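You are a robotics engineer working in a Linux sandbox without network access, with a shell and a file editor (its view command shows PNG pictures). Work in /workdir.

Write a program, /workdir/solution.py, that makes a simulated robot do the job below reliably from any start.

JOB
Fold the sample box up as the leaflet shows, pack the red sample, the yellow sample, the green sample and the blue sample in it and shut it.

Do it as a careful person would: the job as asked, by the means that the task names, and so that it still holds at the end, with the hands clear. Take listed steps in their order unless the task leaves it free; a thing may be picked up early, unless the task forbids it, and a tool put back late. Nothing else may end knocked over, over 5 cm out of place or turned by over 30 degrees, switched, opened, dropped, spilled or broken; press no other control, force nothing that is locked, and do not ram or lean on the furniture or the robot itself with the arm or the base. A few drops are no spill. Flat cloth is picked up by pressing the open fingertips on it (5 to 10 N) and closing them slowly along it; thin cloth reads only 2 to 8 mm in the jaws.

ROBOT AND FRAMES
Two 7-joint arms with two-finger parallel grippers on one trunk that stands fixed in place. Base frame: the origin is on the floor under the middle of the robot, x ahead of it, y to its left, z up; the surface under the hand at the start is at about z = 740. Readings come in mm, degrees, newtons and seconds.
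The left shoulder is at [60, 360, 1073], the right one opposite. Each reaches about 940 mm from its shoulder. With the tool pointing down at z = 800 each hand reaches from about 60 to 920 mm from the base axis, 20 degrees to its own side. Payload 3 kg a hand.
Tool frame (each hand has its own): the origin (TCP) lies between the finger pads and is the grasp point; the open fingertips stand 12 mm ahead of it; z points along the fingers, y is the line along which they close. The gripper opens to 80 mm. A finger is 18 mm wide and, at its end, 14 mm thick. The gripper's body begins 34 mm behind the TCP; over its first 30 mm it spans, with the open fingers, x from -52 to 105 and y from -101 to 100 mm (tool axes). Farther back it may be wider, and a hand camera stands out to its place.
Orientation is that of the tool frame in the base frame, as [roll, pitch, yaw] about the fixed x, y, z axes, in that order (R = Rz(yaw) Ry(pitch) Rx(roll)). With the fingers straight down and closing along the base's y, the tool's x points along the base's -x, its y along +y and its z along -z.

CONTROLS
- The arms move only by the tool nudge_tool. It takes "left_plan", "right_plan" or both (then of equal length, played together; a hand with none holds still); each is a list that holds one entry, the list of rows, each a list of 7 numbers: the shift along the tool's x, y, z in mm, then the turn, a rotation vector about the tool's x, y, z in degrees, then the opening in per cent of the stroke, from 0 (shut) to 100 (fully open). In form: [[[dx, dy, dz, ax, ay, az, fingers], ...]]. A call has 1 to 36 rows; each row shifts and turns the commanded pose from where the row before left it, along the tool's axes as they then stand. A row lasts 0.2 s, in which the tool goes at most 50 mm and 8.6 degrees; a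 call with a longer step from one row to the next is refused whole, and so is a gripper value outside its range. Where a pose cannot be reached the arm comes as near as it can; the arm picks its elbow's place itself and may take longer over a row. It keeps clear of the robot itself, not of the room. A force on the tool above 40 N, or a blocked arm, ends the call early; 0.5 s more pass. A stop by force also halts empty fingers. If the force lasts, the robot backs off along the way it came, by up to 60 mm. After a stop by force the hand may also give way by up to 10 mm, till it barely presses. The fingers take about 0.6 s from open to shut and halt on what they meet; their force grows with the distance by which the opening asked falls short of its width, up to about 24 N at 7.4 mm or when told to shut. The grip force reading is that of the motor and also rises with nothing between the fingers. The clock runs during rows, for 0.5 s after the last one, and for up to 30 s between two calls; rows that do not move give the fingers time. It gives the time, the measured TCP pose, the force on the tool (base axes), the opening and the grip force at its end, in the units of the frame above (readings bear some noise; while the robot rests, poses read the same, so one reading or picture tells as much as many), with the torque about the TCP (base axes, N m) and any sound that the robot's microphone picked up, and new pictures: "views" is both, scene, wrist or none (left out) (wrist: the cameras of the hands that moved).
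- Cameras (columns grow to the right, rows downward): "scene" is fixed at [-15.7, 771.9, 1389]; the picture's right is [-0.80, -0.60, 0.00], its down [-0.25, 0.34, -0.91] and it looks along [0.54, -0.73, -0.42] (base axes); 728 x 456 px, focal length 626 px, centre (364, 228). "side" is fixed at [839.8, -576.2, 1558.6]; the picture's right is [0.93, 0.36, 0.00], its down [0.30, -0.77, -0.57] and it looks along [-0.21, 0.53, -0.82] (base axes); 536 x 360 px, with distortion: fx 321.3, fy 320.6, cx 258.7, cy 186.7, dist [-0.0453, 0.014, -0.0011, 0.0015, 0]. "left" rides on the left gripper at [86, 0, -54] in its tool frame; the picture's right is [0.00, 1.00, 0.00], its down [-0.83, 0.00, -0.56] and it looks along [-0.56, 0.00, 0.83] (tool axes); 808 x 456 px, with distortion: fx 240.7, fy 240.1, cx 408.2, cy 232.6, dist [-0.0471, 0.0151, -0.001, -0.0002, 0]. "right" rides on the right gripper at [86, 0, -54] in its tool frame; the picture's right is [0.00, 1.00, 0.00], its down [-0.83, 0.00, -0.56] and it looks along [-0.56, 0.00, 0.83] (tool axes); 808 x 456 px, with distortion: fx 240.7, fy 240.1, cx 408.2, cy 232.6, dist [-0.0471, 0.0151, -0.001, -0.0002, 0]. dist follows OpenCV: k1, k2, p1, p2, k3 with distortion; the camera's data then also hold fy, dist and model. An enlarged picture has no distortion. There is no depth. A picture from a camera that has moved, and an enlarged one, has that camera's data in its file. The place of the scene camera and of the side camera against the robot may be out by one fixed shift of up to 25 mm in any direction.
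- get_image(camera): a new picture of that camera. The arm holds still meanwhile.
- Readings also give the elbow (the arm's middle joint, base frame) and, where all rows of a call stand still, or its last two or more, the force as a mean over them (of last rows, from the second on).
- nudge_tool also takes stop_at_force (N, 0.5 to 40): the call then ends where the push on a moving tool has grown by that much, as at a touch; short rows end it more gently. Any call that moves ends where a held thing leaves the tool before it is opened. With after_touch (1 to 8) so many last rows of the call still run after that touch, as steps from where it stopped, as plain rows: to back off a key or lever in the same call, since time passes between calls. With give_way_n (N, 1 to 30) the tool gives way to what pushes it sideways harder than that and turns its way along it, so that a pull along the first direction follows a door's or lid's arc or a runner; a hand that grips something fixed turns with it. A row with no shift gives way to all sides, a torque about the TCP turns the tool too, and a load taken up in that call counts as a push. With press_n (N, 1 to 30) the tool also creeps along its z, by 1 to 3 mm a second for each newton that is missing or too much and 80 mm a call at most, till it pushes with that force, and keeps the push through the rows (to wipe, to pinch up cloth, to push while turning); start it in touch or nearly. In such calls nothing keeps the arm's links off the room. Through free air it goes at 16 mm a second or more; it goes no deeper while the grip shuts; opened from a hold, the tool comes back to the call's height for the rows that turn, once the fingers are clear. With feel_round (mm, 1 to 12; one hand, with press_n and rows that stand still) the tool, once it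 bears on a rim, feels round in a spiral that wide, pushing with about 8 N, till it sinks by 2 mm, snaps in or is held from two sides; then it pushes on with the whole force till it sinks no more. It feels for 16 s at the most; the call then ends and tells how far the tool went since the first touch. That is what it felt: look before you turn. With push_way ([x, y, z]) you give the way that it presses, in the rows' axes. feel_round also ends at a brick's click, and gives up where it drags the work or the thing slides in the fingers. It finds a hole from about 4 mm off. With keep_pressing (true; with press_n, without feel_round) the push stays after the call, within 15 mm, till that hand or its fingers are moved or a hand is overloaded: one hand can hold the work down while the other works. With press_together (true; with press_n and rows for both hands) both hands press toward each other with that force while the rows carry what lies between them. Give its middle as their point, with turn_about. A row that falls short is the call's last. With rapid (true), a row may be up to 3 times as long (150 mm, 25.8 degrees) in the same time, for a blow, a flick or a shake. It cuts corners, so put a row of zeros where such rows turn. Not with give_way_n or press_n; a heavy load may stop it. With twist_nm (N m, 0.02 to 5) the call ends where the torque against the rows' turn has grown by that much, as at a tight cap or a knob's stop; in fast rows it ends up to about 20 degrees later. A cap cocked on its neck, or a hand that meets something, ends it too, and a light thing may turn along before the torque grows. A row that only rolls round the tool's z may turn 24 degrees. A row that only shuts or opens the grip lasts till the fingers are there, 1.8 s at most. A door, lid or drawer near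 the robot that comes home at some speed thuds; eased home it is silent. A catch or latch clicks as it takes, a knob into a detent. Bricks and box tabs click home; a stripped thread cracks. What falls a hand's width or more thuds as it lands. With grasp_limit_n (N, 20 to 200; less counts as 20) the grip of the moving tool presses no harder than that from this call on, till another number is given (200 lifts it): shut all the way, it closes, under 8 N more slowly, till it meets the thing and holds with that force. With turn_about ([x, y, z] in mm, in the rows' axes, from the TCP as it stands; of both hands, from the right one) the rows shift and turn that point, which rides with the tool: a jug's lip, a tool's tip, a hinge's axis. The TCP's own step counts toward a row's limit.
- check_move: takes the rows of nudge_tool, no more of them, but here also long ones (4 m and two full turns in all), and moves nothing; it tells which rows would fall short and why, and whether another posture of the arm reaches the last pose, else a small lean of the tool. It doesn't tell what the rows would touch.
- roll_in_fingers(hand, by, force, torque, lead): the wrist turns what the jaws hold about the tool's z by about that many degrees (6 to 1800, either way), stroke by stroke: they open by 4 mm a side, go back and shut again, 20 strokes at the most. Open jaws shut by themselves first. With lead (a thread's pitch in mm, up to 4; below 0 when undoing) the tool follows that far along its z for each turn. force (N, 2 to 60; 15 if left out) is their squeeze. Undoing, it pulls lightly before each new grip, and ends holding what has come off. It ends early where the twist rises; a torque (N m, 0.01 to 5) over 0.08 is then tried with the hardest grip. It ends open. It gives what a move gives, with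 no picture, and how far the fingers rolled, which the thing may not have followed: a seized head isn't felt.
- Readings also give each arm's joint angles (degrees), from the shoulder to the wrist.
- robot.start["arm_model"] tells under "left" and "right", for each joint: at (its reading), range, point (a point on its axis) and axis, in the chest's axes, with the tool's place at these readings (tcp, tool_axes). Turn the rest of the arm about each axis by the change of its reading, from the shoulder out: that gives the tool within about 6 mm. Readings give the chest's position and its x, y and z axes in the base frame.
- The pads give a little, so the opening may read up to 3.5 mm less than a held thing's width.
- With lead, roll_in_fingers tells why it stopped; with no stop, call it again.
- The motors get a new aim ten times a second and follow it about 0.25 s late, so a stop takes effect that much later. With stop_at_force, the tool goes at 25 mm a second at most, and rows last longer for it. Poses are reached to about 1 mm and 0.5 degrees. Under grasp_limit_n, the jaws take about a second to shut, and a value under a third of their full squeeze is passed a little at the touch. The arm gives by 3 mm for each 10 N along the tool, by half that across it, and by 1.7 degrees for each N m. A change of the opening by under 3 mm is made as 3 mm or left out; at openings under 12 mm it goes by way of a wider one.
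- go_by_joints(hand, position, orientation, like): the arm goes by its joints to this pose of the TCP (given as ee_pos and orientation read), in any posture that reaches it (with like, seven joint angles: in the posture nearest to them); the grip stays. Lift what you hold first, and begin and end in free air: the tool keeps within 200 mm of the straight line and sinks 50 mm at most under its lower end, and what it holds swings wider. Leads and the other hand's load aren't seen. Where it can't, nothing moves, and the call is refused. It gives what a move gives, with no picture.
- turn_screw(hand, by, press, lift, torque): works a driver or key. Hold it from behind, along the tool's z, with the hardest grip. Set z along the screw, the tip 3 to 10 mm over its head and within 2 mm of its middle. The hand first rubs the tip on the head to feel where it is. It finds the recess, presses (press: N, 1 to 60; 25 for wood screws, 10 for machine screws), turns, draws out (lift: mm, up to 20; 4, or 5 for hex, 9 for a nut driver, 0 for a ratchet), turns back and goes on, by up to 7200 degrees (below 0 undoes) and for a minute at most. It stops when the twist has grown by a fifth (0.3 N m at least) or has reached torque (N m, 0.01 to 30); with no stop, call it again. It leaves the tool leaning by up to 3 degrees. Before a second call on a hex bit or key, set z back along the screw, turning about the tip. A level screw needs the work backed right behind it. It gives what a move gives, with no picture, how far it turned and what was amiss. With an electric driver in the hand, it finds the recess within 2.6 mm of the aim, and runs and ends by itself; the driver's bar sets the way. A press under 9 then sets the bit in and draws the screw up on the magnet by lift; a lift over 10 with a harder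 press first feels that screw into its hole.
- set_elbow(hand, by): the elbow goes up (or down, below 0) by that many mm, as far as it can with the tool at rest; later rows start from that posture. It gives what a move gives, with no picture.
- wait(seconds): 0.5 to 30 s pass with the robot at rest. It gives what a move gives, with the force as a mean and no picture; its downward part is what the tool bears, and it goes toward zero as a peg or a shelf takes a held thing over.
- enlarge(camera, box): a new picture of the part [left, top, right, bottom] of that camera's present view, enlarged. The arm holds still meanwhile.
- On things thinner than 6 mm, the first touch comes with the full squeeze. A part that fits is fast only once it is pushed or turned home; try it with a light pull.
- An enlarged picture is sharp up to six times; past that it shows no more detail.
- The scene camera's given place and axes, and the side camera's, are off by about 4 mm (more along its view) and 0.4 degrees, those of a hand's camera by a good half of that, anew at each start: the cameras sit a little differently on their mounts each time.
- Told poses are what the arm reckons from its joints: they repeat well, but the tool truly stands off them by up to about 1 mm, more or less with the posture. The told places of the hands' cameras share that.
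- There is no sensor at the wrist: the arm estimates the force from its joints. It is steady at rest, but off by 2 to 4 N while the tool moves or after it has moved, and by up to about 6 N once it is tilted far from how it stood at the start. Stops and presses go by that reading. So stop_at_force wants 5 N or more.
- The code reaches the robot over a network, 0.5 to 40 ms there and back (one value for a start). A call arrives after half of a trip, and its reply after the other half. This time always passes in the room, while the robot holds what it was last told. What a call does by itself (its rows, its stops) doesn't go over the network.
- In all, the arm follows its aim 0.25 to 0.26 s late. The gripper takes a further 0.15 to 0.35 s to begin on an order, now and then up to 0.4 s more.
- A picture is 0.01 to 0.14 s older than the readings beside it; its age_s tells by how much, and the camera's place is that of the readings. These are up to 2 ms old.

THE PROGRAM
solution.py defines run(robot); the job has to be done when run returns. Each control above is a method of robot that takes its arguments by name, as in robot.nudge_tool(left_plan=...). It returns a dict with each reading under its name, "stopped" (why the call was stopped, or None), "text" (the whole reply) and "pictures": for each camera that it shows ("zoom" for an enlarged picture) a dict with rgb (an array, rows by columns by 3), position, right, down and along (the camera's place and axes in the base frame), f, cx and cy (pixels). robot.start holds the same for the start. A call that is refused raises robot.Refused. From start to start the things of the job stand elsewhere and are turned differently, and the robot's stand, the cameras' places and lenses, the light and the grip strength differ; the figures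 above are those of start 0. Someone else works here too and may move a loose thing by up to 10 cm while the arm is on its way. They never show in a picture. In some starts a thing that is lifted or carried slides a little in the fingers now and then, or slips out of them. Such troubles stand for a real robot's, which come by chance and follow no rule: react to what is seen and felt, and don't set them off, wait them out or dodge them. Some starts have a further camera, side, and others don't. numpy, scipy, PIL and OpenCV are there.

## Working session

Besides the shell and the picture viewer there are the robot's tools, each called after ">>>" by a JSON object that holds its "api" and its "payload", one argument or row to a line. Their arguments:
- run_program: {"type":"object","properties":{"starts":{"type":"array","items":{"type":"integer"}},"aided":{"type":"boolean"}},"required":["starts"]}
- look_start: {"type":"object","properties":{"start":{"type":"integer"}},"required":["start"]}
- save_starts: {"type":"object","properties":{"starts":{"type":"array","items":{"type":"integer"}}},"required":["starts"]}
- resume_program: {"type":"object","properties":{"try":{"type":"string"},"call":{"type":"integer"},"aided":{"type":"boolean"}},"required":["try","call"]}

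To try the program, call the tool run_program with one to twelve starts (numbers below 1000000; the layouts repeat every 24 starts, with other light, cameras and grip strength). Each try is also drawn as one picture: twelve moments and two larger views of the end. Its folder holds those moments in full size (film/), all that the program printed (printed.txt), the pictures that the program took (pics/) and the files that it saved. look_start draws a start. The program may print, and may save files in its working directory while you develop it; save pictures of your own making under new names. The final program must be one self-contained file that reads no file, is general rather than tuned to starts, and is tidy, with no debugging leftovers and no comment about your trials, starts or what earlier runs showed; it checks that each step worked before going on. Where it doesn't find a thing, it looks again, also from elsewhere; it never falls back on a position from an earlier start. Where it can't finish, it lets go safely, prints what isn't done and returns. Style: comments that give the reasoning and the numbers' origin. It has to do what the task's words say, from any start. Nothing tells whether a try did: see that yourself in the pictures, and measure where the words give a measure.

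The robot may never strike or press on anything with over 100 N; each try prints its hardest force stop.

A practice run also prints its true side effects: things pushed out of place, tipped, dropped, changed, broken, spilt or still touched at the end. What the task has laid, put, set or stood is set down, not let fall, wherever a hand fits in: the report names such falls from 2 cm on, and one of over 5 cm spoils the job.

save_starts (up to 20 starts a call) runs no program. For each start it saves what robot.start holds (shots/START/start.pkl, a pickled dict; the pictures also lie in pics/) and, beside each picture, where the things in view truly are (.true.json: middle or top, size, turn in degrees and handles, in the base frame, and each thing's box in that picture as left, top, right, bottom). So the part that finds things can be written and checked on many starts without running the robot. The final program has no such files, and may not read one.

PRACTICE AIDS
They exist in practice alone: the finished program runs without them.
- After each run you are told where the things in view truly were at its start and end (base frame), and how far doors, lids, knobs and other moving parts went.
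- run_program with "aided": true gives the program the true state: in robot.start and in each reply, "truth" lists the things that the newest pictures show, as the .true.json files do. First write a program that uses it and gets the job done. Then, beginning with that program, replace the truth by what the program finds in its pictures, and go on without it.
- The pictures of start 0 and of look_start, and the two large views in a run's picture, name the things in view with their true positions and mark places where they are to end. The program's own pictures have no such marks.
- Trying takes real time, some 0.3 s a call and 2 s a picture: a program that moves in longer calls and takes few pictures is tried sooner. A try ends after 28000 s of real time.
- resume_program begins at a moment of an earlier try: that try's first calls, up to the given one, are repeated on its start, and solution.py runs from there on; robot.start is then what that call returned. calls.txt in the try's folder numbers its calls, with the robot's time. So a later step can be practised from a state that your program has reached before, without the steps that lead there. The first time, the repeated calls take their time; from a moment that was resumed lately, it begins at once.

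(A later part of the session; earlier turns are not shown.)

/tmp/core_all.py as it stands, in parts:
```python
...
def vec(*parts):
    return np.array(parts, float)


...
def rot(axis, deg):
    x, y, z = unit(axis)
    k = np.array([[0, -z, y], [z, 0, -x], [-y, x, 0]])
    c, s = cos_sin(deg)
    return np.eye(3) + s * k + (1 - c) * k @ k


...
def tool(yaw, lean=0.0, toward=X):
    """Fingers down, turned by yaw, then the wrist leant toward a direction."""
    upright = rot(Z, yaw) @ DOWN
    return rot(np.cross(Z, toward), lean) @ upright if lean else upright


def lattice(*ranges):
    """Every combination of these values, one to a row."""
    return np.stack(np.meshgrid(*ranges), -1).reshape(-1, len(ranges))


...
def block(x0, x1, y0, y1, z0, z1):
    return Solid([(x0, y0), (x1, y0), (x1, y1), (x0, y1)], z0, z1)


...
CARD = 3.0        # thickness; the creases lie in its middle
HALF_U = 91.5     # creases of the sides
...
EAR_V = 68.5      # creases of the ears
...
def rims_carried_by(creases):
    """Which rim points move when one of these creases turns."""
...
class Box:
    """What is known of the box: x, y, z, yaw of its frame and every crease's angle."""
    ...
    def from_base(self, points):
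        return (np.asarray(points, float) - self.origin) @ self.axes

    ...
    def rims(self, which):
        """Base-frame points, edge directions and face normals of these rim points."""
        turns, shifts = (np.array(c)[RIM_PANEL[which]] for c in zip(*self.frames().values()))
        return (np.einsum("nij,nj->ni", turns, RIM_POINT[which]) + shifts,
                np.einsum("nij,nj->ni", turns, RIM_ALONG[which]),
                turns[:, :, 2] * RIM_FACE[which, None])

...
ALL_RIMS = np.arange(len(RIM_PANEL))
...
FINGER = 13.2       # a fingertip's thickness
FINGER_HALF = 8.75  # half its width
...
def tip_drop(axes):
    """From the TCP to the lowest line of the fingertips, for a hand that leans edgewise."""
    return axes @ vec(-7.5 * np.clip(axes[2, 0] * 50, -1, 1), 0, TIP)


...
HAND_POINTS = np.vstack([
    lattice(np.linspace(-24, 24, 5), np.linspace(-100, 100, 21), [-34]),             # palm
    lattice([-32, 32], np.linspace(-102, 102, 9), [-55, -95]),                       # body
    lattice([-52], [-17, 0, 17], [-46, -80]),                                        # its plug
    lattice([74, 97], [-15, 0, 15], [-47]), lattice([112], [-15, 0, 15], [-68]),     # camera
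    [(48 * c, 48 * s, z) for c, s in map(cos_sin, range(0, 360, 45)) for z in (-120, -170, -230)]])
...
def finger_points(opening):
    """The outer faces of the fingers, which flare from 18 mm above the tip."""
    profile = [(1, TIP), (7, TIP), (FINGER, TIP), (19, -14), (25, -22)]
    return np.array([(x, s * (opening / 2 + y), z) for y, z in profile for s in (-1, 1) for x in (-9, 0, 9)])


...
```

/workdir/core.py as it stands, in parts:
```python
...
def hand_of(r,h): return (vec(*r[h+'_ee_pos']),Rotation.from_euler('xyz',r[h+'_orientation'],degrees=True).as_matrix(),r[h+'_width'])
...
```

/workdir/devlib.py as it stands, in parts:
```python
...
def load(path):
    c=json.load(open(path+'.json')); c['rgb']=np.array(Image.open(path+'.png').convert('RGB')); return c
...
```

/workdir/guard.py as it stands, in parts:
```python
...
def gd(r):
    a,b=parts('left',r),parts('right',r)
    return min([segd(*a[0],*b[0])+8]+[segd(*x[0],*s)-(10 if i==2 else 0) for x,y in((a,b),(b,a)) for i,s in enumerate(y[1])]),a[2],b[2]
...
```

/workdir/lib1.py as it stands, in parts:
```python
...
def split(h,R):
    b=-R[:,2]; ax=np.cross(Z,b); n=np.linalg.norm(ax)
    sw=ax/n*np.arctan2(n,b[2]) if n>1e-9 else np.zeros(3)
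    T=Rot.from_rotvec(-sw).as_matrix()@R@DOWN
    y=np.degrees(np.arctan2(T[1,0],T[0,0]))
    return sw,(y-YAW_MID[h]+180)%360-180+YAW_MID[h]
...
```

```bash
cd /workdir; cat > /tmp/t2.py <<'EOF'
import sys; sys.path.insert(0,'/workdir')
from core import *
_BODY=[block(-22,22,-100,100,-100,-34),block(-32,32,-102,102,-100,-55),block(-52,-28,-17,17,-80,-46),block(74,112,-15,15,-80,-47),block(-48,48,-48,48,-260,-100)]
def hand_gap(a,b):
    pts=np.vstack([HAND_POINTS,finger_points(a[2])])@a[1].T+a[0]; q=(pts-b[0])@b[1]
    S=_BODY+[block(-9,9,s*b[2]/2,s*(b[2]/2+15),-34,12) for s in(-1,1)]
    return min((q@x.normals.T-x.offsets).max(1).min() for x in S)
for t in (-1,1):
  for s in (-1,1):
    hinge, sense = vec(s * HALF_U, t * EAR_V, 19), s * t
    flip = 180 * (s > 0 and t > 0)
    pad = np.sign(rot(Z, sense * 60) @ (s * X) @ tool(flip - 30 * sense)[:, 1])
    corners = lattice([-FINGER_HALF, FINGER_HALF], [pad * 40, pad * (40 + FINGER)], [0])
    def against(angle):
        axes = tool(flip - sense * min(max(30, 18 - 0.6 * angle), 180 - angle))
        turn = rot(Z, sense * angle)
        along, outward = turn @ (t * Y), turn @ (s * X)
        corner = min(corners @ axes.T, key=lambda corner: corner @ outward)
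        return hinge + 38 * along + CARD / 2 * outward - corner, axes, 80
    for v,lean in ((162,14),(158,14),(157,16),(155,18),(150,14),(145,14)):
        ax=tool(-90,lean,Y); L=(vec(-s*48*(t>0),v,CARD)-tip_drop(ax),ax,50)
        g=[min(hand_gap(L,R),hand_gap(R,L)) for R in map(against,np.arange(-52,168 if t<0 else 155,4))]
        w=[np.linalg.norm((L[0]-207*L[1][:,2])-(R[0]-207*R[1][:,2])) for R in map(against,np.arange(-52,168 if t<0 else 155,4))]
        # left hand against ears
        e=[]
        for a in range(-60,91,10):
            b=Box({('side',1):88,('side',-1):88,('ear',1,1):a,('ear',-1,1):a})
            pts=b.rims(ALL_RIMS[rims_carried_by([('ear',1,1),('ear',-1,1)])])[0]; q=(pts-L[0])@L[1]
            e.append(min((q@x.normals.T-x.offsets).max(1).min() for x in _BODY))
        print(s,t,v,lean,'gap %.0f wrists %.0f ear %.0f'%(min(g),min(w),min(e)))
EOF
python3 /tmp/t2.py; python3 guard.py 098 | grep -o "turn_ear[^;]*" | sort | uniq -c | sort -rn | head -12
```

```text
-1 -1 162 14 gap 6 wrists 205 ear 23
-1 -1 158 14 gap 3 wrists 201 ear 21
-1 -1 157 16 gap 3 wrists 207 ear 22
-1 -1 155 18 gap 4 wrists 212 ear 23
-1 -1 150 14 gap 0 wrists 193 ear 18
-1 -1 145 14 gap -1 wrists 188 ear 16
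1 -1 162 14 gap 6 wrists 205 ear 23
1 -1 158 14 gap 3 wrists 201 ear 21
1 -1 157 16 gap 3 wrists 207 ear 22
1 -1 155 18 gap 4 wrists 212 ear 23
1 -1 150 14 gap 0 wrists 193 ear 18
1 -1 145 14 gap -1 wrists 188 ear 16
-1 1 162 14 gap -4 wrists 171 ear 23
-1 1 158 14 gap -4 wrists 167 ear 21
-1 1 157 16 gap -4 wrists 173 ear 22
-1 1 155 18 gap -5 wrists 178 ear 23
-1 1 150 14 gap -7 wrists 160 ear 18
-1 1 145 14 gap -9 wrists 156 ear 16
1 1 162 14 gap -4 wrists 171 ear 23
1 1 158 14 gap -4 wrists 167 ear 21
1 1 157 16 gap -4 wrists 173 ear 22
1 1 155 18 gap -5 wrists 178 ear 23
1 1 150 14 gap -7 wrists 160 ear 18
1 1 145 14 gap -9 wrists 156 ear 16
      2 turn_ear[1, 1] guard124
      2 turn_ear[1, 1] guard118
      2 turn_ear[-1, 1] guard124
      2 turn_ear[-1, 1] guard123
      1 turn_ear[1, 1] guard123
      1 turn_ear[1, 1] guard114
      1 turn_ear[1, 1] F31
      1 turn_ear[1, 1] F30
      1 turn_ear[-1, 1] guard121
      1 turn_ear[-1, 1] guard120
      1 turn_ear[-1, 1] guard118
      1 turn_ear[-1, 1] guard112
```

```bash
cd /workdir; python3 - <<'EOF'
import pickle
d=pickle.load(open('runs/084_start59/data.pkl','rb'))
for L in d['looks']:
    if 150<L['n']<200: print(L['n'],len(L['views']),L['fit'] and [round(float(L['fit'][k]),1) for k in ('x','y','yaw')], [round(L['truth'][k],1) for k in ('x','y','yaw','front','top','inner')])
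for c in d['extra']['calls']:
    if 159<c[0]<172: print(c[0],c[2]['left_ee_pos'],c[2]['left_ft_force'],c[2]['left_orientation'])
import zlib
s=pickle.loads(zlib.decompress(d['points'][156][1])); print(s['mount']['left'][6:])
EOF
python3 - <<'EOF'
import sys; sys.path.insert(0,'/workdir')
from core import *
import glob
# true v of the left pin's contact line during the ear steps
out={}
for f in sorted(glob.glob('/workdir/runs/09[18]*/data.pkl')):
    D=pickle.load(open(f,'rb')); P=sorted(D['points']); row=[]
    for a,b in zip(P,P[1:]):
        if not D['points'][a][0].startswith('turn_ear'): continue
        T=[l['truth'] for l in D['looks'] if l['n']==b and l['truth']]
        T0=[l['truth'] for l in D['looks'] if l['n']==a and l['truth']]
        c=[r for n,_,r,_ in D['extra']['calls'] if a<n<b and r['left_ft_force'][2]>18]
        if not T or not c or not T0: continue
        def v(r,t):
            p,ax,_=hand_of(r,'left'); return Box(t).from_base(p+tip_drop(ax))[1]
        row.append('%.0f>%.0f'%(v(c[0],T0[0]),v(c[-1],T[0])))
    print(f.split('/')[-2],row)
EOF
```

```text
156 2 [624.7, -152.1, -1.4] [623.0, -154.0, -1.0, 0.0, -0.0, 0.0]
159 1 [623.5, -152.7, -0.9] [623.0, -154.0, -1.0, 0.0, -0.0, 0.0]
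166 1 [625.6, -154.8, -1.8] [623.0, -154.0, -1.0, -0.0, -0.0, 0.0]
168 1 [625.5, -154.7, -1.8] [623.0, -154.0, -1.0, -0.0, -0.0, 0.0]
179 2 [641.3, -209.8, -31.1] [639.0, -212.0, -31.0, 0.5, -1.0, 0.1]
183 1 [641.6, -209.5, -31.1] [639.0, -212.0, -31.0, 0.5, -1.0, 0.1]
196 2 [623.4, -148.8, -30.1] [621.0, -151.0, -30.0, 0.4, -0.8, 0.1]
160 [627.0, 1.9, 795.3] [-0.9, 0.4, -0.8] [179.9, 14.2, 88.8]
161 [626.2, 2.3, 757.8] [0.4, -0.7, 0.4] [179.8, 13.7, 89.3]
162 [626.7, 2.0, 756.6] [-4.9, 2.2, 19.2] [179.9, 13.6, 89.2]
163 [626.7, 2.0, 756.5] [-7.9, 4.2, 27.9] [179.9, 13.6, 89.2]
164 [626.7, 2.0, 756.5] [-7.8, 3.7, 27.5] [179.9, 13.6, 89.2]
165 [626.7, 2.0, 756.5] [-8.1, 4.3, 27.9] [179.9, 13.6, 89.2]
167 [626.7, 2.0, 756.5] [-7.8, 4.1, 27.6] [179.9, 13.6, 89.2]
169 [626.8, 2.0, 756.5] [-7.8, 4.1, 27.6] [179.9, 13.6, 89.2]
170 [625.2, -2.3, 754.1] [-0.2, -0.5, 2.7] [179.9, 13.2, 89.0]
171 [625.1, -0.9, 888.6] [0.9, 0.4, -0.3] [179.7, 13.2, 89.0]
[-0.39588172  2.9152554 ]
091_start121 ['163>163', '163>163', '164>164', '164>164']
091_start123 ['161>162', '162>162', '162>162', '162>162']
091_start127 ['163>163', '162>162', '161>162', '162>162']
091_start129 ['161>161', '161>161', '161>161', '162>162']
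091_start131 ['163>162', '162>163', '163>164', '163>162']
091_start134 ['162>162', '162>162', '162>161', '162>162']
091_start135 ['162>161', '162>162', '162>162', '163>162']
091_start137 ['161>162', '164>164', '163>163', '163>163']
091_start138 ['161>162', '163>163', '161>161', '161>161']
091_start141 ['163>162', '162>162', '161>161', '162>163']
091_start142 ['161>161', '161>161', '160>160', '161>161']
091_start143 ['162>162', '162>162', '162>162', '161>161']
098_start144 ['161>161', '161>161', '161>161', '161>161']
098_start146 ['162>162', '163>164', '163>163', '163>163']
098_start148 ['162>162', '161>161', '161>161', '162>162']
098_start149 ['163>163', '163>163', '163>163', '163>164']
098_start150 ['162>161', '162>162', '162>162', '162>162']
098_start152 ['163>163', '162>162', '162>162', '162>162']
098_start154 ['162>162', '162>162', '162>162', '162>162']
098_start156 ['162>161', '161>161', '162>163', '160>160']
098_start157 ['161>161', '163>163', '162>162', '161>161']
098_start160 ['164>164', '163>164', '165>165', '164>164']
098_start163 ['164>165', '165>165', '164>164', '163>163']
098_start164 ['164>163', '163>163', '163>164', '164>164']
```

```bash
cd /workdir; python3 - <<'EOF'
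import sys; sys.argv=['x','zzz']
exec(open('guard.py').read())
for d in sorted(glob.glob('/workdir/runs/*/data.pkl')):
    if int(d.split('/')[-2][:3])<70: continue
    D=pickle.load(open(d,'rb')); P=sorted(D['points'])
    for n,name,r,o in D['extra'].get('calls',[]):
        if o:
            st=[D['points'][k][0] for k in P if k<n][-1:]
            print(d.split('/')[-2],n,st,name,round(gd(r)[0]))
EOF
python3 - <<'EOF'
import pickle,glob,numpy as np
# large box displacements between looks outside the dragging steps
for f in sorted(glob.glob('/workdir/runs/*/data.pkl')):
    run=f.split('/')[-2]
    if int(run[:3])<79: continue
    D=pickle.load(open(f,'rb')); P=sorted(D['points']); L=[l for l in D['looks'] if l['truth']]
    for a,b in zip(L,L[1:]):
        d=np.hypot(a['truth']['x']-b['truth']['x'],a['truth']['y']-b['truth']['y']); dy=b['truth']['yaw']-a['truth']['yaw']
        st=[D['points'][k][0] for k in P if k<b['n']][-1:]
        if d>22 and st and not st[0].startswith(('drag','turn_blank','raise_back')): print(run,a['n'],b['n'],st,round(d),round(dy))
EOF
```

```text
072_start13 49 ['slide_blank'] nudge_tool 75
072_start6 77 ['slide_blank'] nudge_tool 57
072_start6 78 ['slide_blank'] nudge_tool 61
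073_start13 160 ['raise_side[-1]'] nudge_tool 107
081_start10 309 ['raise_front'] nudge_tool 82
081_start10 310 ['raise_front'] nudge_tool 82
081_start10 311 ['raise_front'] nudge_tool 87
081_start10 329 ['raise_front'] nudge_tool 80
081_start10 330 ['raise_front'] nudge_tool 80
081_start10 331 ['raise_front'] nudge_tool 85
081_start37 354 ['roll_inner_wall'] nudge_tool 88
081_start37 355 ['roll_inner_wall'] nudge_tool 88
089_start107 858 ['shut_lid'] nudge_tool 104
089_start107 910 ['shut_lid'] nudge_tool 109
089_start107 932 ['shut_lid'] nudge_tool 109
079_start20 400 424 ['roll_inner_wall'] 284 2
079_start5 326 336 ['roll_inner_wall'] 72 32
081_start10 810 832 ['shut_lid'] 36 0
081_start10 835 856 ['shut_lid'] 52 0
081_start10 859 880 ['shut_lid'] 45 0
084_start54 327 341 ['raise_front'] 37 -3
084_start54 741 761 ['shut_lid'] 64 0
084_start59 168 179 ['turn_ear[-1, -1]'] 60 -30
085_start54 767 778 ["pack['red']"] 117 0
089_start107 847 866 ['shut_lid'] 81 0
089_start113 743 772 ['shut_lid'] 131 -1
```

```bash
cd /workdir; ls; wc -l src/*; diff -r src /tmp/src_ctx15_b && echo same; cat build.py
```

```text
__pycache__
all.sh
armfk.py
build.py
calls.py
core.py
dev.py
devlib.py
ed.py
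guard.py
last.sh
lay.py
lib0.py
lib1.py
mk.sh
ortho.py
pics
reach.py
refit.py
resee.py
runs
shots
showsee.py
solution.py
spikes.py
spikes2.py
src
start0
steps.py
tools_list.py
v
wrap.txt
    11 src/00_head.py
    84 src/10_geometry.py
   166 src/20_box.py
    91 src/30_camera.py
   158 src/40_fit.py
   190 src/50_samples.py
    89 src/55_table.py
   261 src/60_rig.py
   262 src/65_plan.py
   161 src/70_look.py
   254 src/72_pack.py
   315 src/75_fold.py
   203 src/80_lid.py
    66 src/90_run.py
  2311 total
same
#!/usr/bin/env python3
"""build.py [final] [--resume RUN CALL] [--exp FILE] [--trace name=A,B ...] [-v]"""
import sys,glob,pickle,base64,py_compile
a=sys.argv[1:]
src='\n\n'.join(open(f).read().rstrip('\n')+'\n' for f in sorted(glob.glob('/workdir/src/*.py')))
src=src.replace('import Rotation\n\n\n#','import Rotation\n\n#')
if 'final' not in a:
    res=None; tr={}; ex=''
    if '--resume' in a:
        i=a.index('--resume'); P=pickle.load(open(glob.glob(f'/workdir/runs/{a[i+1]}*/data.pkl')[0],'rb'))['points']; n=int(a[i+2])
        res=(n,base64.b64encode(P[n][1]).decode()); print('resume at',n,P[n][0])
    if '--exp' in a: ex=open(a[a.index('--exp')+1]).read()
    for x in a:
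        if '=' in x: k,v=x.split('='); tr[k]=v.split(',') if v else True
    st='survey drag_blank turn_blank raise_side turn_ear lift_inner_wall raise_front roll_inner_wall press_tabs_home raise_back bend_in_air crease_on_table pack shut_lid'.split()
    src+=f'\nRESUME={res!r}\nTRACE={tr!r}\nVERBOSE={"-v" in a}\nSTAGES={st!r}\n'+open('/workdir/dev.py').read()+ex
open('/workdir/solution.py','w').write(src); py_compile.compile('/workdir/solution.py',doraise=True); print(len(src.splitlines()),'lines')
```

```bash
cd /workdir; cat src/75_fold.py
```

```text
# ---------------------------------------------------------------------------
# Folding the tray: sides, ears, front wall
#
# A crease springs back: held for 8 s it keeps about 0.59 of the angle it was bent to,
# so each one is bent well past where it is to stand. One hand pins the card meanwhile.
# ---------------------------------------------------------------------------

SET_TIME = 8.0
# A pinning hand leans a little away from the other, which keeps the wrists apart.
# The lid is never pinned: it overhangs the table's edge and can kick back hard.
PIN = {"left": tool(-90, 8, Y), "right": tool(90, 8, -Y)}


def insist(job, what, step, done, scans, height=190):
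    """Repeat a step until what is seen after it is as it should be."""
    for _ in range(6):
        if done():
            return
        try:
            if not bring_to_work_place(job):
                step()
        except Trouble as trouble:
            print(f"{what}: {trouble}")
            let_go(job.rig)
        follow_samples(job, inspect(job.rig, scans, height))
        if job.box_is_empty() and clear_the_way(job):
            inspect(job.rig, scans, height)
    if not done():
        raise Trouble(what)


def step_off(rig, worker, height=65):
    """The working hand leaves sideways first: rising, the holder would meet its forearm."""
    rig.rise(worker, height, step=20)
    rig.shift(worker, vec(0, 110 if worker == "left" else -110, 30))
    rig.rise(OTHER[worker], 110, step=20)


def drag_blank(rig, work):
    """Fingertips grip the card better than the table does, though they creep by a sixth of the way."""
    stand_clear(rig, "left")
    hold_down(rig, "right", 0, 0, PIN["right"], newtons=12)
    rig.shift("right", 1.15 * (work.origin - rig.box.origin) @ rig.box.axes, step=8)
    rig.rise("right", 110, step=20)
    rig.box = rig.box.changed({"x": work["x"], "y": work["y"]})


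def turn_blank(rig, work):
    """One hand would twist on the spot; two, set wide apart, turn the blank."""
    stand_clear(rig, "left")
    hold_down(rig, "right", 0, -105, PIN["right"], newtons=12)
    hold_down(rig, "left", 0, 140, PIN["left"], newtons=12)
    gap = (work.origin - rig.box.origin) @ rig.box.axes
    turn = wrap(work["yaw"] - rig.box["yaw"])

    def route(hand):
        position, axes, _ = rig.aimed(hand)
        return sweep(lambda f: (rot(Z, f * turn) @ position + f * gap, rot(Z, f * turn) @ axes, None), 0, 1.1, 4)

    rig.go_both({hand: route(hand) for hand in HANDS}, step=6, turn=3)
    rig.go_both({hand: [(rig.aimed(hand)[0] + 100 * Z, None, None)] for hand in HANDS}, step=20)
    rig.box = rig.box.changed({key: work[key] for key in PLACE})


def bring_to_work_place(job):
    """Slide the empty box nearer if it is too far off to be worked on. Returns whether it was."""
    rig, work = job.rig, job.work
    if np.linalg.norm(work.origin - rig.box.origin) > 25 and job.box_is_empty():
        drag_blank(rig, work)
    elif abs(wrap(rig.box["yaw"])) > 8 and rig.box["top"] < 8:
        turn_blank(rig, work)
    else:
        return False
    return True


def slide_blank(job):
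    rig, work = job.rig, job.work
    insist(job, "sliding the blank", lambda: turn_blank(rig, work),
           lambda: np.linalg.norm(work.origin - rig.box.origin) < 8 and abs(wrap(rig.box["yaw"])) < 2, {})


def buckle_up(rig, hand, toward, radius):
    """Raise a flat panel by its cut edge, against which a fingertip stands on the table.

    No finger gets under card that lies flat, but pressed edge-on with 12 N the card
    sticks to the finger and follows it round an arc about the crease. Returns whether it
    did: a finger that has lost the edge is carried on far past the arc's end.
    """
    press = {"press_n": 12, "push_way": rig.way(hand, toward), "keep_pressing": True}
    rig.go(hand, STAY, hold=6, **press)
    start = rig.aimed(hand)[0]

    def arc(angle):
        c, s = cos_sin(angle)
        return start + radius * ((1 - c) * toward + s * Z), None, None

    rig.go(hand, *sweep(arc, 0, 63, 21), hold=10, **press)
    return (rig.at(hand) - arc(63)[0]) @ toward < 40


def raise_side(rig, s):
    name = ("side", s)
    axes = tool(90, 23, -Y)  # leaning less, the two forearms would touch

    def pusher(out, z):
        """The finger's outer face so far beyond the crease, its tip so high."""
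        return vec(s * (HALF_U + out + FINGER), -55, z + 0.2) - tip_drop(axes), axes, 0

    def against(angle):
        """The fingertip's edge on the side's outer face, 33 mm from the crease."""
        c, n = cos_sin(angle)
        return pusher(33 * c + CARD / 2 * n, CARD / 2 + 33 * n - CARD / 2 * c)

    rig.hover("right", pusher(56, 0), 110)
    hold_down(rig, "left", -5 - s * 25, 58, PIN["left"])
    glance(rig, ["right"])
    if rig.box[name] < 20:
        # Aimed a little low, the tip stands firmly on the table, or past its edge under the card.
        rig.descend("right", pusher(51, -2.5))
        if not buckle_up(rig, "right", -s * X, SIDE):
            raise Trouble("the finger has slipped off the card's edge")
        rig.shift("right", vec(s * 12, 0, 4), step=5)  # rising at once, the finger would lift the blank
        rig.hover("right", pusher(58, 0), 80)
    rig.descend("right", pusher(58, 15))
    rig.go("right", *(pusher(*p) for p in ((56, 4), (38, 4), (30, 14), (20, 24), (10, 30))),
           *sweep(against, 70, 130, 6), step=5)
    rig.go("right", *sweep(against, 130, 168, 6), step=4)
    rig.wait(SET_TIME)
    rig.go("right", *sweep(against, 168, 80, 8), pusher(25, 36), step=10)
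    step_off(rig, "right")
    # Bent this far, the side drags its ears over the flat walls, which splays them.
    rig.box = rig.box.changed({name: 87, ("ear", s, 1): -20, ("ear", s, -1): -20})


def turn_ear(rig, s, t):
    """Sweep an ear round with the edge of one pad of the open hand."""
    name = ("ear", s, t)
    hinge, sense = vec(s * HALF_U, t * EAR_V, 19), s * t
    # At the front the camera is turned away from the other hand.
    flip = 180 * (s > 0 and t > 0)
    pad = np.sign(rot(Z, sense * 60) @ (s * X) @ tool(flip - 30 * sense)[:, 1])
    corners = lattice([-FINGER_HALF, FINGER_HALF], [pad * 40, pad * (40 + FINGER)], [0])

    def against(angle):
        """The hand turns at either end, or its other finger would meet the side, and its flare the ear."""
        axes = tool(flip - sense * min(max(30, 18 - 0.6 * angle), 180 - angle))
        turn = rot(Z, sense * angle)
        along, outward = turn @ (t * Y), turn @ (s * X)
        corner = min(corners @ axes.T, key=lambda corner: corner @ outward)
        return hinge + 38 * along + CARD / 2 * outward - corner, axes, 80

    start = -52  # 20 degrees beyond the furthest that an ear is splayed
    rig.hover("right", (vec(s * 100, -60, 0), against(start)[1], 80), 110)
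    hold_down(rig, "left", -s * 48 * (t > 0), 162, tool(-90, 14, Y), opening=50)
    rig.go("right", (vec(s * 100, -60, 70), None, None))
    come_over(rig, "right", against(start), 70)
    rig.descend("right", against(start))
    # A front ear should stop short of square, to lie under the rolled wall. A back ear must not:
    # the rising back wall would jam under it. A long hold would let the side sag.
    furthest = 154 if t > 0 else 168
    rig.go("right", *sweep(against, start, furthest, 22), step=10)
    rig.wait(1)
    rig.go("right", *sweep(against, furthest, 65, 7), step=15)
    step_off(rig, "right")
    rig.box = rig.box.changed({name: 0.54 * furthest})


def inner_wall_end(front, roll):
    """The (v, z) of the inner wall's outer face at its end; its upper crease takes 3/4 of the roll."""
    angles = {"front": front, "top": 0.75 * roll, "inner": 0.25 * roll}
    return on_panel("inner", angles, (0, HALF_V + WALL + WALL_TOP + INNER, -CARD / 2))[1:]


def outer_finger(v, z, opening):
    """The left hand with the outer face of its finger on the box's side at v, its tip z high."""
    return vec(0, v + FINGER + opening / 2, z + TIP), tool(0), opening


def lift_inner_wall(rig):
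    rig.hover("left", outer_finger(172, 0, 0), 110)
    hold_down(rig, "right", 0, -100, PIN["right"])
    glance(rig, ["left"])
    rig.descend("left", outer_finger(172, 0, 0))
    buckle_up(rig, "left", -Y, 47)
    here = rig.aimed("left")[0]
    rig.go("left", (here + vec(0, 5, 15), None, None), (here + vec(0, 60, 15), None, None), step=10)
    rig.sync("left")
    rig.rise("right", 110, step=20)
    rig.box = rig.box.changed({"top": 18})


def raise_front(rig):
    """Push the front wall up by the inner wall's end, along a path on which that does not slip."""
    def against(front, roll, opening):
        v, z = inner_wall_end(front, roll)
        return outer_finger(v, max(2, z - 12), opening)

    rig.hover("left", outer_finger(174, 4, 0), 110)
    hold_down(rig, "right", 0, -58, tool(90, 6, -Y), opening=30)  # between the back ears
    glance(rig, ["left"])
    rig.descend("left", outer_finger(174, 4, 0))
    # The upper creases bend by 20 degrees before they pass enough on to the lowest one.
    # Opening the hand moves its palm away from the wall's end and from the other hand.
    front, roll = rig.box["front"], rig.box["top"] + rig.box["inner"]
    path = [(front + (72 - front) * part, max(21 + more, roll + min(more, 20)), opening) for part, more, opening in
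            ((0, 7, 0), (0.15, 11, 0), (0.3, 17, 14), (0.45, 24, 26), (0.62, 29, 38), (0.83, 34, 38), (1, 34, 38))]
    rig.go("left", *(against(*p) for p in path), step=5)
    rig.wait(5)
    rig.go("left", against(60, path[-1][1] - 5, 38), outer_finger(150, 80, 38), step=10)
    rig.rise("right", 110, step=20)
    rig.box = rig.box.changed({"front": 37, "top": max(32, roll), "inner": 1})


def fork(inner, outer, z):
    """The left hand with its pads at these v, its TCP so high."""
    return vec(0, (inner + outer) / 2, z), tool(0), outer - inner


def leaning_fork(v, z, lean, opening):
    """The left hand leaning back, with the tip of its outer pad at (v, z)."""
    axes = tool(0, lean, Y)
    return vec(0, v, z) - axes @ vec(0, opening / 2, TIP), axes, opening


def squeeze_front(rig):
    """Take a low hold of the rolled wall and draw its tabs along the base, till they stand over their slots."""
    # At v = 48 the finger keeps the inner wall as steep as it gets with its tabs still off the base.
    # Any flatter, the wall's end would not slide on the pad, and the jaws could not shut.
    for p in ((50, 75, 30), (48, 75, 25), (48, 75, 21), (48, 74.5, 17), (56, 73.5, 17), (62, 73.5, 17)):
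        rig.go("left", fork(*p), step=3, hold=3)
    # Nearly shut, the jaws hold the box and would drag it from under a pinning hand.
    if rig.width("left") < 16:
        rig.shift("right", max(0, rig.force("right")[2] - 2) / STIFFNESS * Z, step=4)
    rig.go("left", fork(68, 73.5, 17), step=3, hold=3)
    rig.grip("left", 0)
    # The tabs scrape along and come in slowly, till the three layers measure 9.3 mm.
    # If the jaws stall, the wall's end has caught on the pad, and opening a little frees it.
    for _ in range(25):
        width = rig.width("left")
        if width < 9.8:
            break
        rig.go("left", STAY, hold=10)
        if rig.width("left") > width - 0.15:
            rig.grip("left", width + 5)
            rig.grip("left", 0)
    if rig.width("left") > 14:
        rig.box = rig.box.changed({"front": 42, "top": 57, "inner": 44})  # as it will spring back
        raise Trouble("the inner wall is wedged between the fingers")
    rig.box = rig.box.changed({"front": 89.5, "top": 79, "inner": 100, **dict.fromkeys(SIDES, 90),
                               ("ear", 1, 1): 90, ("ear", -1, 1): 90})
    # With the grip eased to 9 N the palm presses the wall's top down past the fingers.
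    rig.shift("left", -5 * Z, step=3, hold=5)
    rig.go("left", (None, None, 6), hold=8)
    rig.shift("left", -9 * Z, step=1.5, hold=4)
    rig.go("left", (rig.aimed("left")[0] + 12 * Z, None, 50), hold=3)
    rig.rise("left", 110, step=20)


def roll_inner_wall(rig):
    """Roll the inner wall over the ears and down inside the front wall."""
    forks = [(54, 88, 58), (47, 84, 55), (45, 80, 50), (46, 77, 44), (49, 75, 38), (53, 75, 33)]
    if rig.box["top"] + rig.box["inner"] < 75:
        # Pressing down rather than in keeps the front wall near 80 degrees and bends the
        # upper crease. Further in, the wall would push the ears into the inner wall's way.
        path = [outer_finger(v, z, 38) for v, z in
                ((150, 72), (110, 72), (92, 76), (75, 76), (62, 72), (54, 66), (50, 60), (48, 54), (47, 48))]
    else:
        # Rolled before, it lies too flat for that: one finger raises the front wall, the other passes over.
        path = [leaning_fork(v, z, 25, opening) for v, z, opening in
                ((122, 24, 80), (100, 26, 80), (88, 32, 80), (79, 39, 80), (79, 39, 40), (79, 39, 40))]
        path += sweep(leaning_fork, (79, 39, 25, 40), (79, 39, 0, 38), 10)
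        del forks[:2]
    rig.hover("left", path[0], 120)
    hold_down(rig, "right", 0, -108, tool(90, 12, -Y))
    glance(rig, ["left"])
    rig.descend("left", path[0])
    rig.go("left", *path[1:], step=5)
    # The outer finger now backs the front wall while the other bends the second crease.
    for p in forks:
        rig.go("left", fork(*p), step=3, hold=3)
    squeeze_front(rig)
    rig.rise("right", 110, step=20)
    press_tabs_home(rig)


def press_tabs_home(rig):
    """Press on the wall's top with 20 N, which sets it level; each tab clicks, if it has not yet."""
    stand_clear(rig, "right")
    come_over(rig, "left", (vec(0, 68, 63), tool(0), 0), 110)
    rig.descend("left", (vec(0, 68, 63), tool(0), 0))
    rig.go("left", (vec(0, 68, 48), None, None), step=2, hold=3)
    rig.rise("left", 110, step=20)
    rig.box = rig.box.changed({"top": 87, "inner": 92})
    if not rig.clicks:  # the tabs stand beside their slots
        come_over(rig, "left", fork(30, 82, 30), 110)
        rig.descend("left", fork(30, 82, 30))
        squeeze_front(rig)


def fold_tray(job):
    rig = job.rig
    for s in (1, -1):
        insist(job, "raising a side", lambda: raise_side(rig, s), lambda: rig.box["side", s] > 78,
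               {("side", s): (-2, 110), ("ear", s, 1): (-50, 10), ("ear", s, -1): (-50, 10)})
    for name in EARS:
        insist(job, "turning an ear in", lambda: turn_ear(rig, *name[1:]),
               lambda: rig.box[name] > (70 if name[2] > 0 else 84), {name: (-50, 130)})
    insist(job, "lifting the inner wall", lambda: lift_inner_wall(rig),
           lambda: rig.box["top"] > 8, {"top": (-4, 70)})
    insist(job, "raising the front wall", lambda: raise_front(rig),
           lambda: rig.box["front"] > 25, {"front": (-2, 80), "top": (-4, 100)})
    insist(job, "rolling the inner wall in", lambda: roll_inner_wall(rig),
           lambda: rig.box["front"] > 84, {"front": (-2, 95), "top": (-4, 120)})
    insist(job, "locking the front wall", lambda: press_tabs_home(rig), lambda: rig.clicks > 0, {})
```

```bash
cd /workdir; cat src/00_head.py src/10_geometry.py src/20_box.py
```

```text
"""Fold the sample box, pack the four samples and shut the lid."""

import re
from contextlib import suppress
from itertools import product

import cv2
import numpy as np
from scipy import ndimage
from scipy.spatial.transform import Rotation

# ---------------------------------------------------------------------------
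# Geometry helpers (mm and degrees throughout)
# ---------------------------------------------------------------------------

X, Y, Z = np.eye(3)
DOWN = np.diag([-1.0, 1.0, -1.0])  # fingers straight down, closing along y


class Trouble(Exception):
    """A step could not be done."""


def vec(*parts):
    return np.array(parts, float)


def unit(v):
    v = np.asarray(v, float)
    return v / np.linalg.norm(v)


def cos_sin(deg):
    return np.cos(np.radians(deg)), np.sin(np.radians(deg))


def rot(axis, deg):
    x, y, z = unit(axis)
    k = np.array([[0, -z, y], [z, 0, -x], [-y, x, 0]])
    c, s = cos_sin(deg)
    return np.eye(3) + s * k + (1 - c) * k @ k


def wrap(deg, period=360.0):
    return (deg + period / 2) % period - period / 2


def tool(yaw, lean=0.0, toward=X):
    """Fingers down, turned by yaw, then the wrist leant toward a direction."""
    upright = rot(Z, yaw) @ DOWN
    return rot(np.cross(Z, toward), lean) @ upright if lean else upright


def lattice(*ranges):
    """Every combination of these values, one to a row."""
    return np.stack(np.meshgrid(*ranges), -1).reshape(-1, len(ranges))


def sweep(path, start, end, steps):
    """path(*values) at even steps after the start values up to the end."""
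    start, end = np.atleast_1d(start), np.atleast_1d(end)
    return [path(*(start + (end - start) * k / steps)) for k in range(1, steps + 1)]


class Solid:
    """A convex prism: an outline in its own x-y plane between two heights."""

    def __init__(self, outline, low, high):
        outline = np.array(outline, float)
        side = np.roll(outline, -1, 0) - outline
        if np.sum(outline[:, 0] * side[:, 1] - outline[:, 1] * side[:, 0]) < 0:
            outline = outline[::-1]
            side = np.roll(outline, -1, 0) - outline
        out = np.c_[side[:, 1], -side[:, 0]] / np.linalg.norm(side, axis=1)[:, None]
        self.outline = outline
        self.normals = np.vstack([Z, -Z, np.c_[out, np.zeros(len(out))]])
        self.offsets = np.r_[high, -low, np.sum(out * outline, 1)]
        self.cut = np.zeros(len(self.normals), bool)  # faces that are cut edges of card

    def holds(self, points):
        return np.all(points @ self.normals.T <= self.offsets, 1)

    def hit(self, eye, rays):
        """How far along each ray it is entered (inf: missed), and by which face."""
        speed = rays @ self.normals.T
        speed[np.abs(speed) < 1e-9] = 1e-9
        reach = (self.offsets - self.normals @ eye) / speed
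        entering = np.where(speed < 0, reach, -np.inf)
        enter = entering.max(1)
        leave = np.where(speed > 0, reach, np.inf).min(1)
        return np.where((enter < leave) & (enter > 0), enter, np.inf), entering.argmax(1)


def block(x0, x1, y0, y1, z0, z1):
    return Solid([(x0, y0), (x1, y0), (x1, y1), (x0, y1)], z0, z1)
# ---------------------------------------------------------------------------
# The box: a tree of flat panels joined by creases
#
# Box frame: origin on the table under the middle of the base, u along the long
# walls (away from the robot), v toward the front wall, z up. All lengths are
# those of the flat blank, measured in straightened pictures of it.
# ---------------------------------------------------------------------------

CARD = 3.0        # thickness; the creases lie in its middle
HALF_U = 91.5     # creases of the sides
HALF_V = 71.5     # creases of the front and back wall
EAR_V = 68.5      # creases of the ears
WALL = 45.5       # height of the front and back wall, crease to crease
SIDE = 44.6       # a side, crease to edge
WALL_TOP = 6.0    # the strip over which the inner wall rolls
INNER = 43.2      # the inner wall without its tabs
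LID_V = -117.2    # crease of the lid
FLAP_V = -249.7   # crease of the lid's flap
LID_U = 87.5      # creases of the lid's wings
FLAP = 37.0       # the flap, crease to edge
RIM = 48.5        # height of the locked front wall


class Panel:
    def __init__(self, parent, hinge, outward, *outlines):
        self.parent = parent
        self.hinge = vec(*hinge, 0)
        self.axis = np.cross(vec(*outward, 0), Z)
        self.solids = [Solid(o, -CARD / 2, CARD / 2) for o in outlines]


def both_halves(*points):
    return list(points) + [(-u, v) for u, v in reversed(points)]


def make_panels():
    top = HALF_V + WALL
    inner = top + WALL_TOP
    end = inner + INNER
    tabs = [[(s * 32.7, end), (s * 67.5, end), (s * 65.5, end + 3.1), (s * 34.7, end + 3.1)]
            for s in (-1, 1)]
    panels = {
        "base": Panel(None, (0, 0), (0, 1), both_halves((HALF_U, -HALF_V), (HALF_U, HALF_V))),
        "front": Panel("base", (0, HALF_V), (0, 1), both_halves((92.6, HALF_V), (92.6, top))),
        "top": Panel("front", (0, top), (0, 1), both_halves((88.4, top), (88.4, inner))),
        "inner": Panel("top", (0, inner), (0, 1), both_halves((88.4, inner), (85.4, end)), *tabs),
        "back": Panel("base", (0, -HALF_V), (0, -1), both_halves((HALF_U, -HALF_V), (HALF_U, LID_V))),
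        "lid": Panel("back", (0, LID_V), (0, -1), both_halves((LID_U, LID_V), (LID_U, FLAP_V))),
        "flap": Panel("lid", (0, FLAP_V), (0, -1), both_halves((81.9, FLAP_V), (70.6, FLAP_V - FLAP))),
    }
    wing = [(87.5, -122.8), (94.1, -124.2), (101.6, -128.9), (109.4, -137.6),
            (116.7, -148.8), (124.1, -163.4), (124.1, -228.6), (87.5, -242.6)]
    for s in (-1, 1):
        u0, u1 = s * HALF_U, s * (HALF_U + SIDE)
        panels["side", s] = Panel("base", (u0, 0), (s, 0),
                                  [(u0, -EAR_V), (u1, -EAR_V), (u1, EAR_V), (u0, EAR_V)])
        for t, tip in ((1, 127.0), (-1, 120.5)):
            ear = [(94.4, EAR_V), (134.2, EAR_V), (134.2, tip - 20), (124.2, tip), (94.4, tip)]
            panels["ear", s, t] = Panel(("side", s), (0, t * EAR_V), (0, t),
                                        [(s * u, t * v) for u, v in ear])
        panels["wing", s] = Panel("lid", (s * LID_U, 0), (s, 0), [(s * u, v) for u, v in wing])
    return panels


PANELS = make_panels()
SIDES = [("side", s) for s in (-1, 1)]
EARS = [("ear", s, t) for t in (-1, 1) for s in (-1, 1)]
WINGS = [("wing", s) for s in (-1, 1)]


def unfold(angles):
    """Where each panel lies in the box frame: {name: (rotation, shift)}."""
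    frames = {None: (np.eye(3), vec(0, 0, CARD / 2))}
    for name, panel in PANELS.items():
        turn, shift = frames[panel.parent]
        own = rot(panel.axis, angles.get(name, 0.0))
        frames[name] = turn @ own, shift + turn @ (panel.hinge - own @ panel.hinge)
    del frames[None]
    return frames


def on_panel(name, angles, point):
    turn, shift = unfold(angles)[name]
    return turn @ vec(*point) + shift


def in_blank(points):
    return np.any([s.holds(points) for p in PANELS.values() for s in p.solids], 0)


def make_rims(spacing=4.0):
    """Points on the box's edges: panel, point, direction along the edge, face.

    A cut edge has points on both faces (+1, -1), with the card to the left of the
    direction as seen from that face. A crease has them on its axis (face 0), once in
    each direction, since either side of it may turn out to be the box's outline.
    """
    rims = []
    for index, panel in enumerate(PANELS.values()):
        for solid in panel.solids:
            corners = np.c_[solid.outline, np.zeros(len(solid.outline))]
            for k, (a, b) in enumerate(zip(corners, np.roll(corners, -1, 0)), 2):
                count = max(1, int(np.linalg.norm(b - a) / spacing))
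                points = a + (np.arange(count)[:, None] + 0.5) / count * (b - a)
                cut = ~in_blank(points + solid.normals[k])
                solid.cut[k] = cut.mean() > 0.5
                hinged = panel.parent and np.linalg.norm(np.cross(a + b - 2 * panel.hinge, panel.axis)) < 0.1
                for s in (1, -1):
                    rims += [(index, p + s * CARD / 2 * Z, s * unit(b - a), s) for p in points[cut]]
                    rims += [(index, p, s * unit(b - a), 0) for p in points[~cut] if hinged]
    return [np.array(column) for column in zip(*rims)]


RIM_PANEL, RIM_POINT, RIM_ALONG, RIM_FACE = make_rims()


def rims_carried_by(creases):
    """Which rim points move when one of these creases turns."""
    carried = set(creases)
    for name, panel in PANELS.items():
        if panel.parent in carried:
            carried.add(name)
    return np.array([name in carried for name in PANELS])[RIM_PANEL]


class Box:
    """What is known of the box: x, y, z, yaw of its frame and every crease's angle."""

    def __init__(self, state):
        self.state = dict(state)

    def __getitem__(self, key):
        return self.state.get(key, 0.0)

    def changed(self, changes):
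        return Box({**self.state, **changes})

    @property
    def axes(self):
        return rot(Z, self["yaw"])

    @property
    def origin(self):
        return vec(self["x"], self["y"], self["z"])

    def to_base(self, points):
        return np.asarray(points, float) @ self.axes.T + self.origin

    def from_base(self, points):
        return (np.asarray(points, float) - self.origin) @ self.axes

    def frames(self):
        axes = self.axes
        return {name: (axes @ turn, axes @ shift + self.origin)
                for name, (turn, shift) in unfold(self.state).items()}

    def rims(self, which):
        """Base-frame points, edge directions and face normals of these rim points."""
        turns, shifts = (np.array(c)[RIM_PANEL[which]] for c in zip(*self.frames().values()))
        return (np.einsum("nij,nj->ni", turns, RIM_POINT[which]) + shifts,
                np.einsum("nij,nj->ni", turns, RIM_ALONG[which]),
                turns[:, :, 2] * RIM_FACE[which, None])

    def solids(self):
        return [(solid, *frame, name) for name, frame in self.frames().items()
                for solid in PANELS[name].solids]
```

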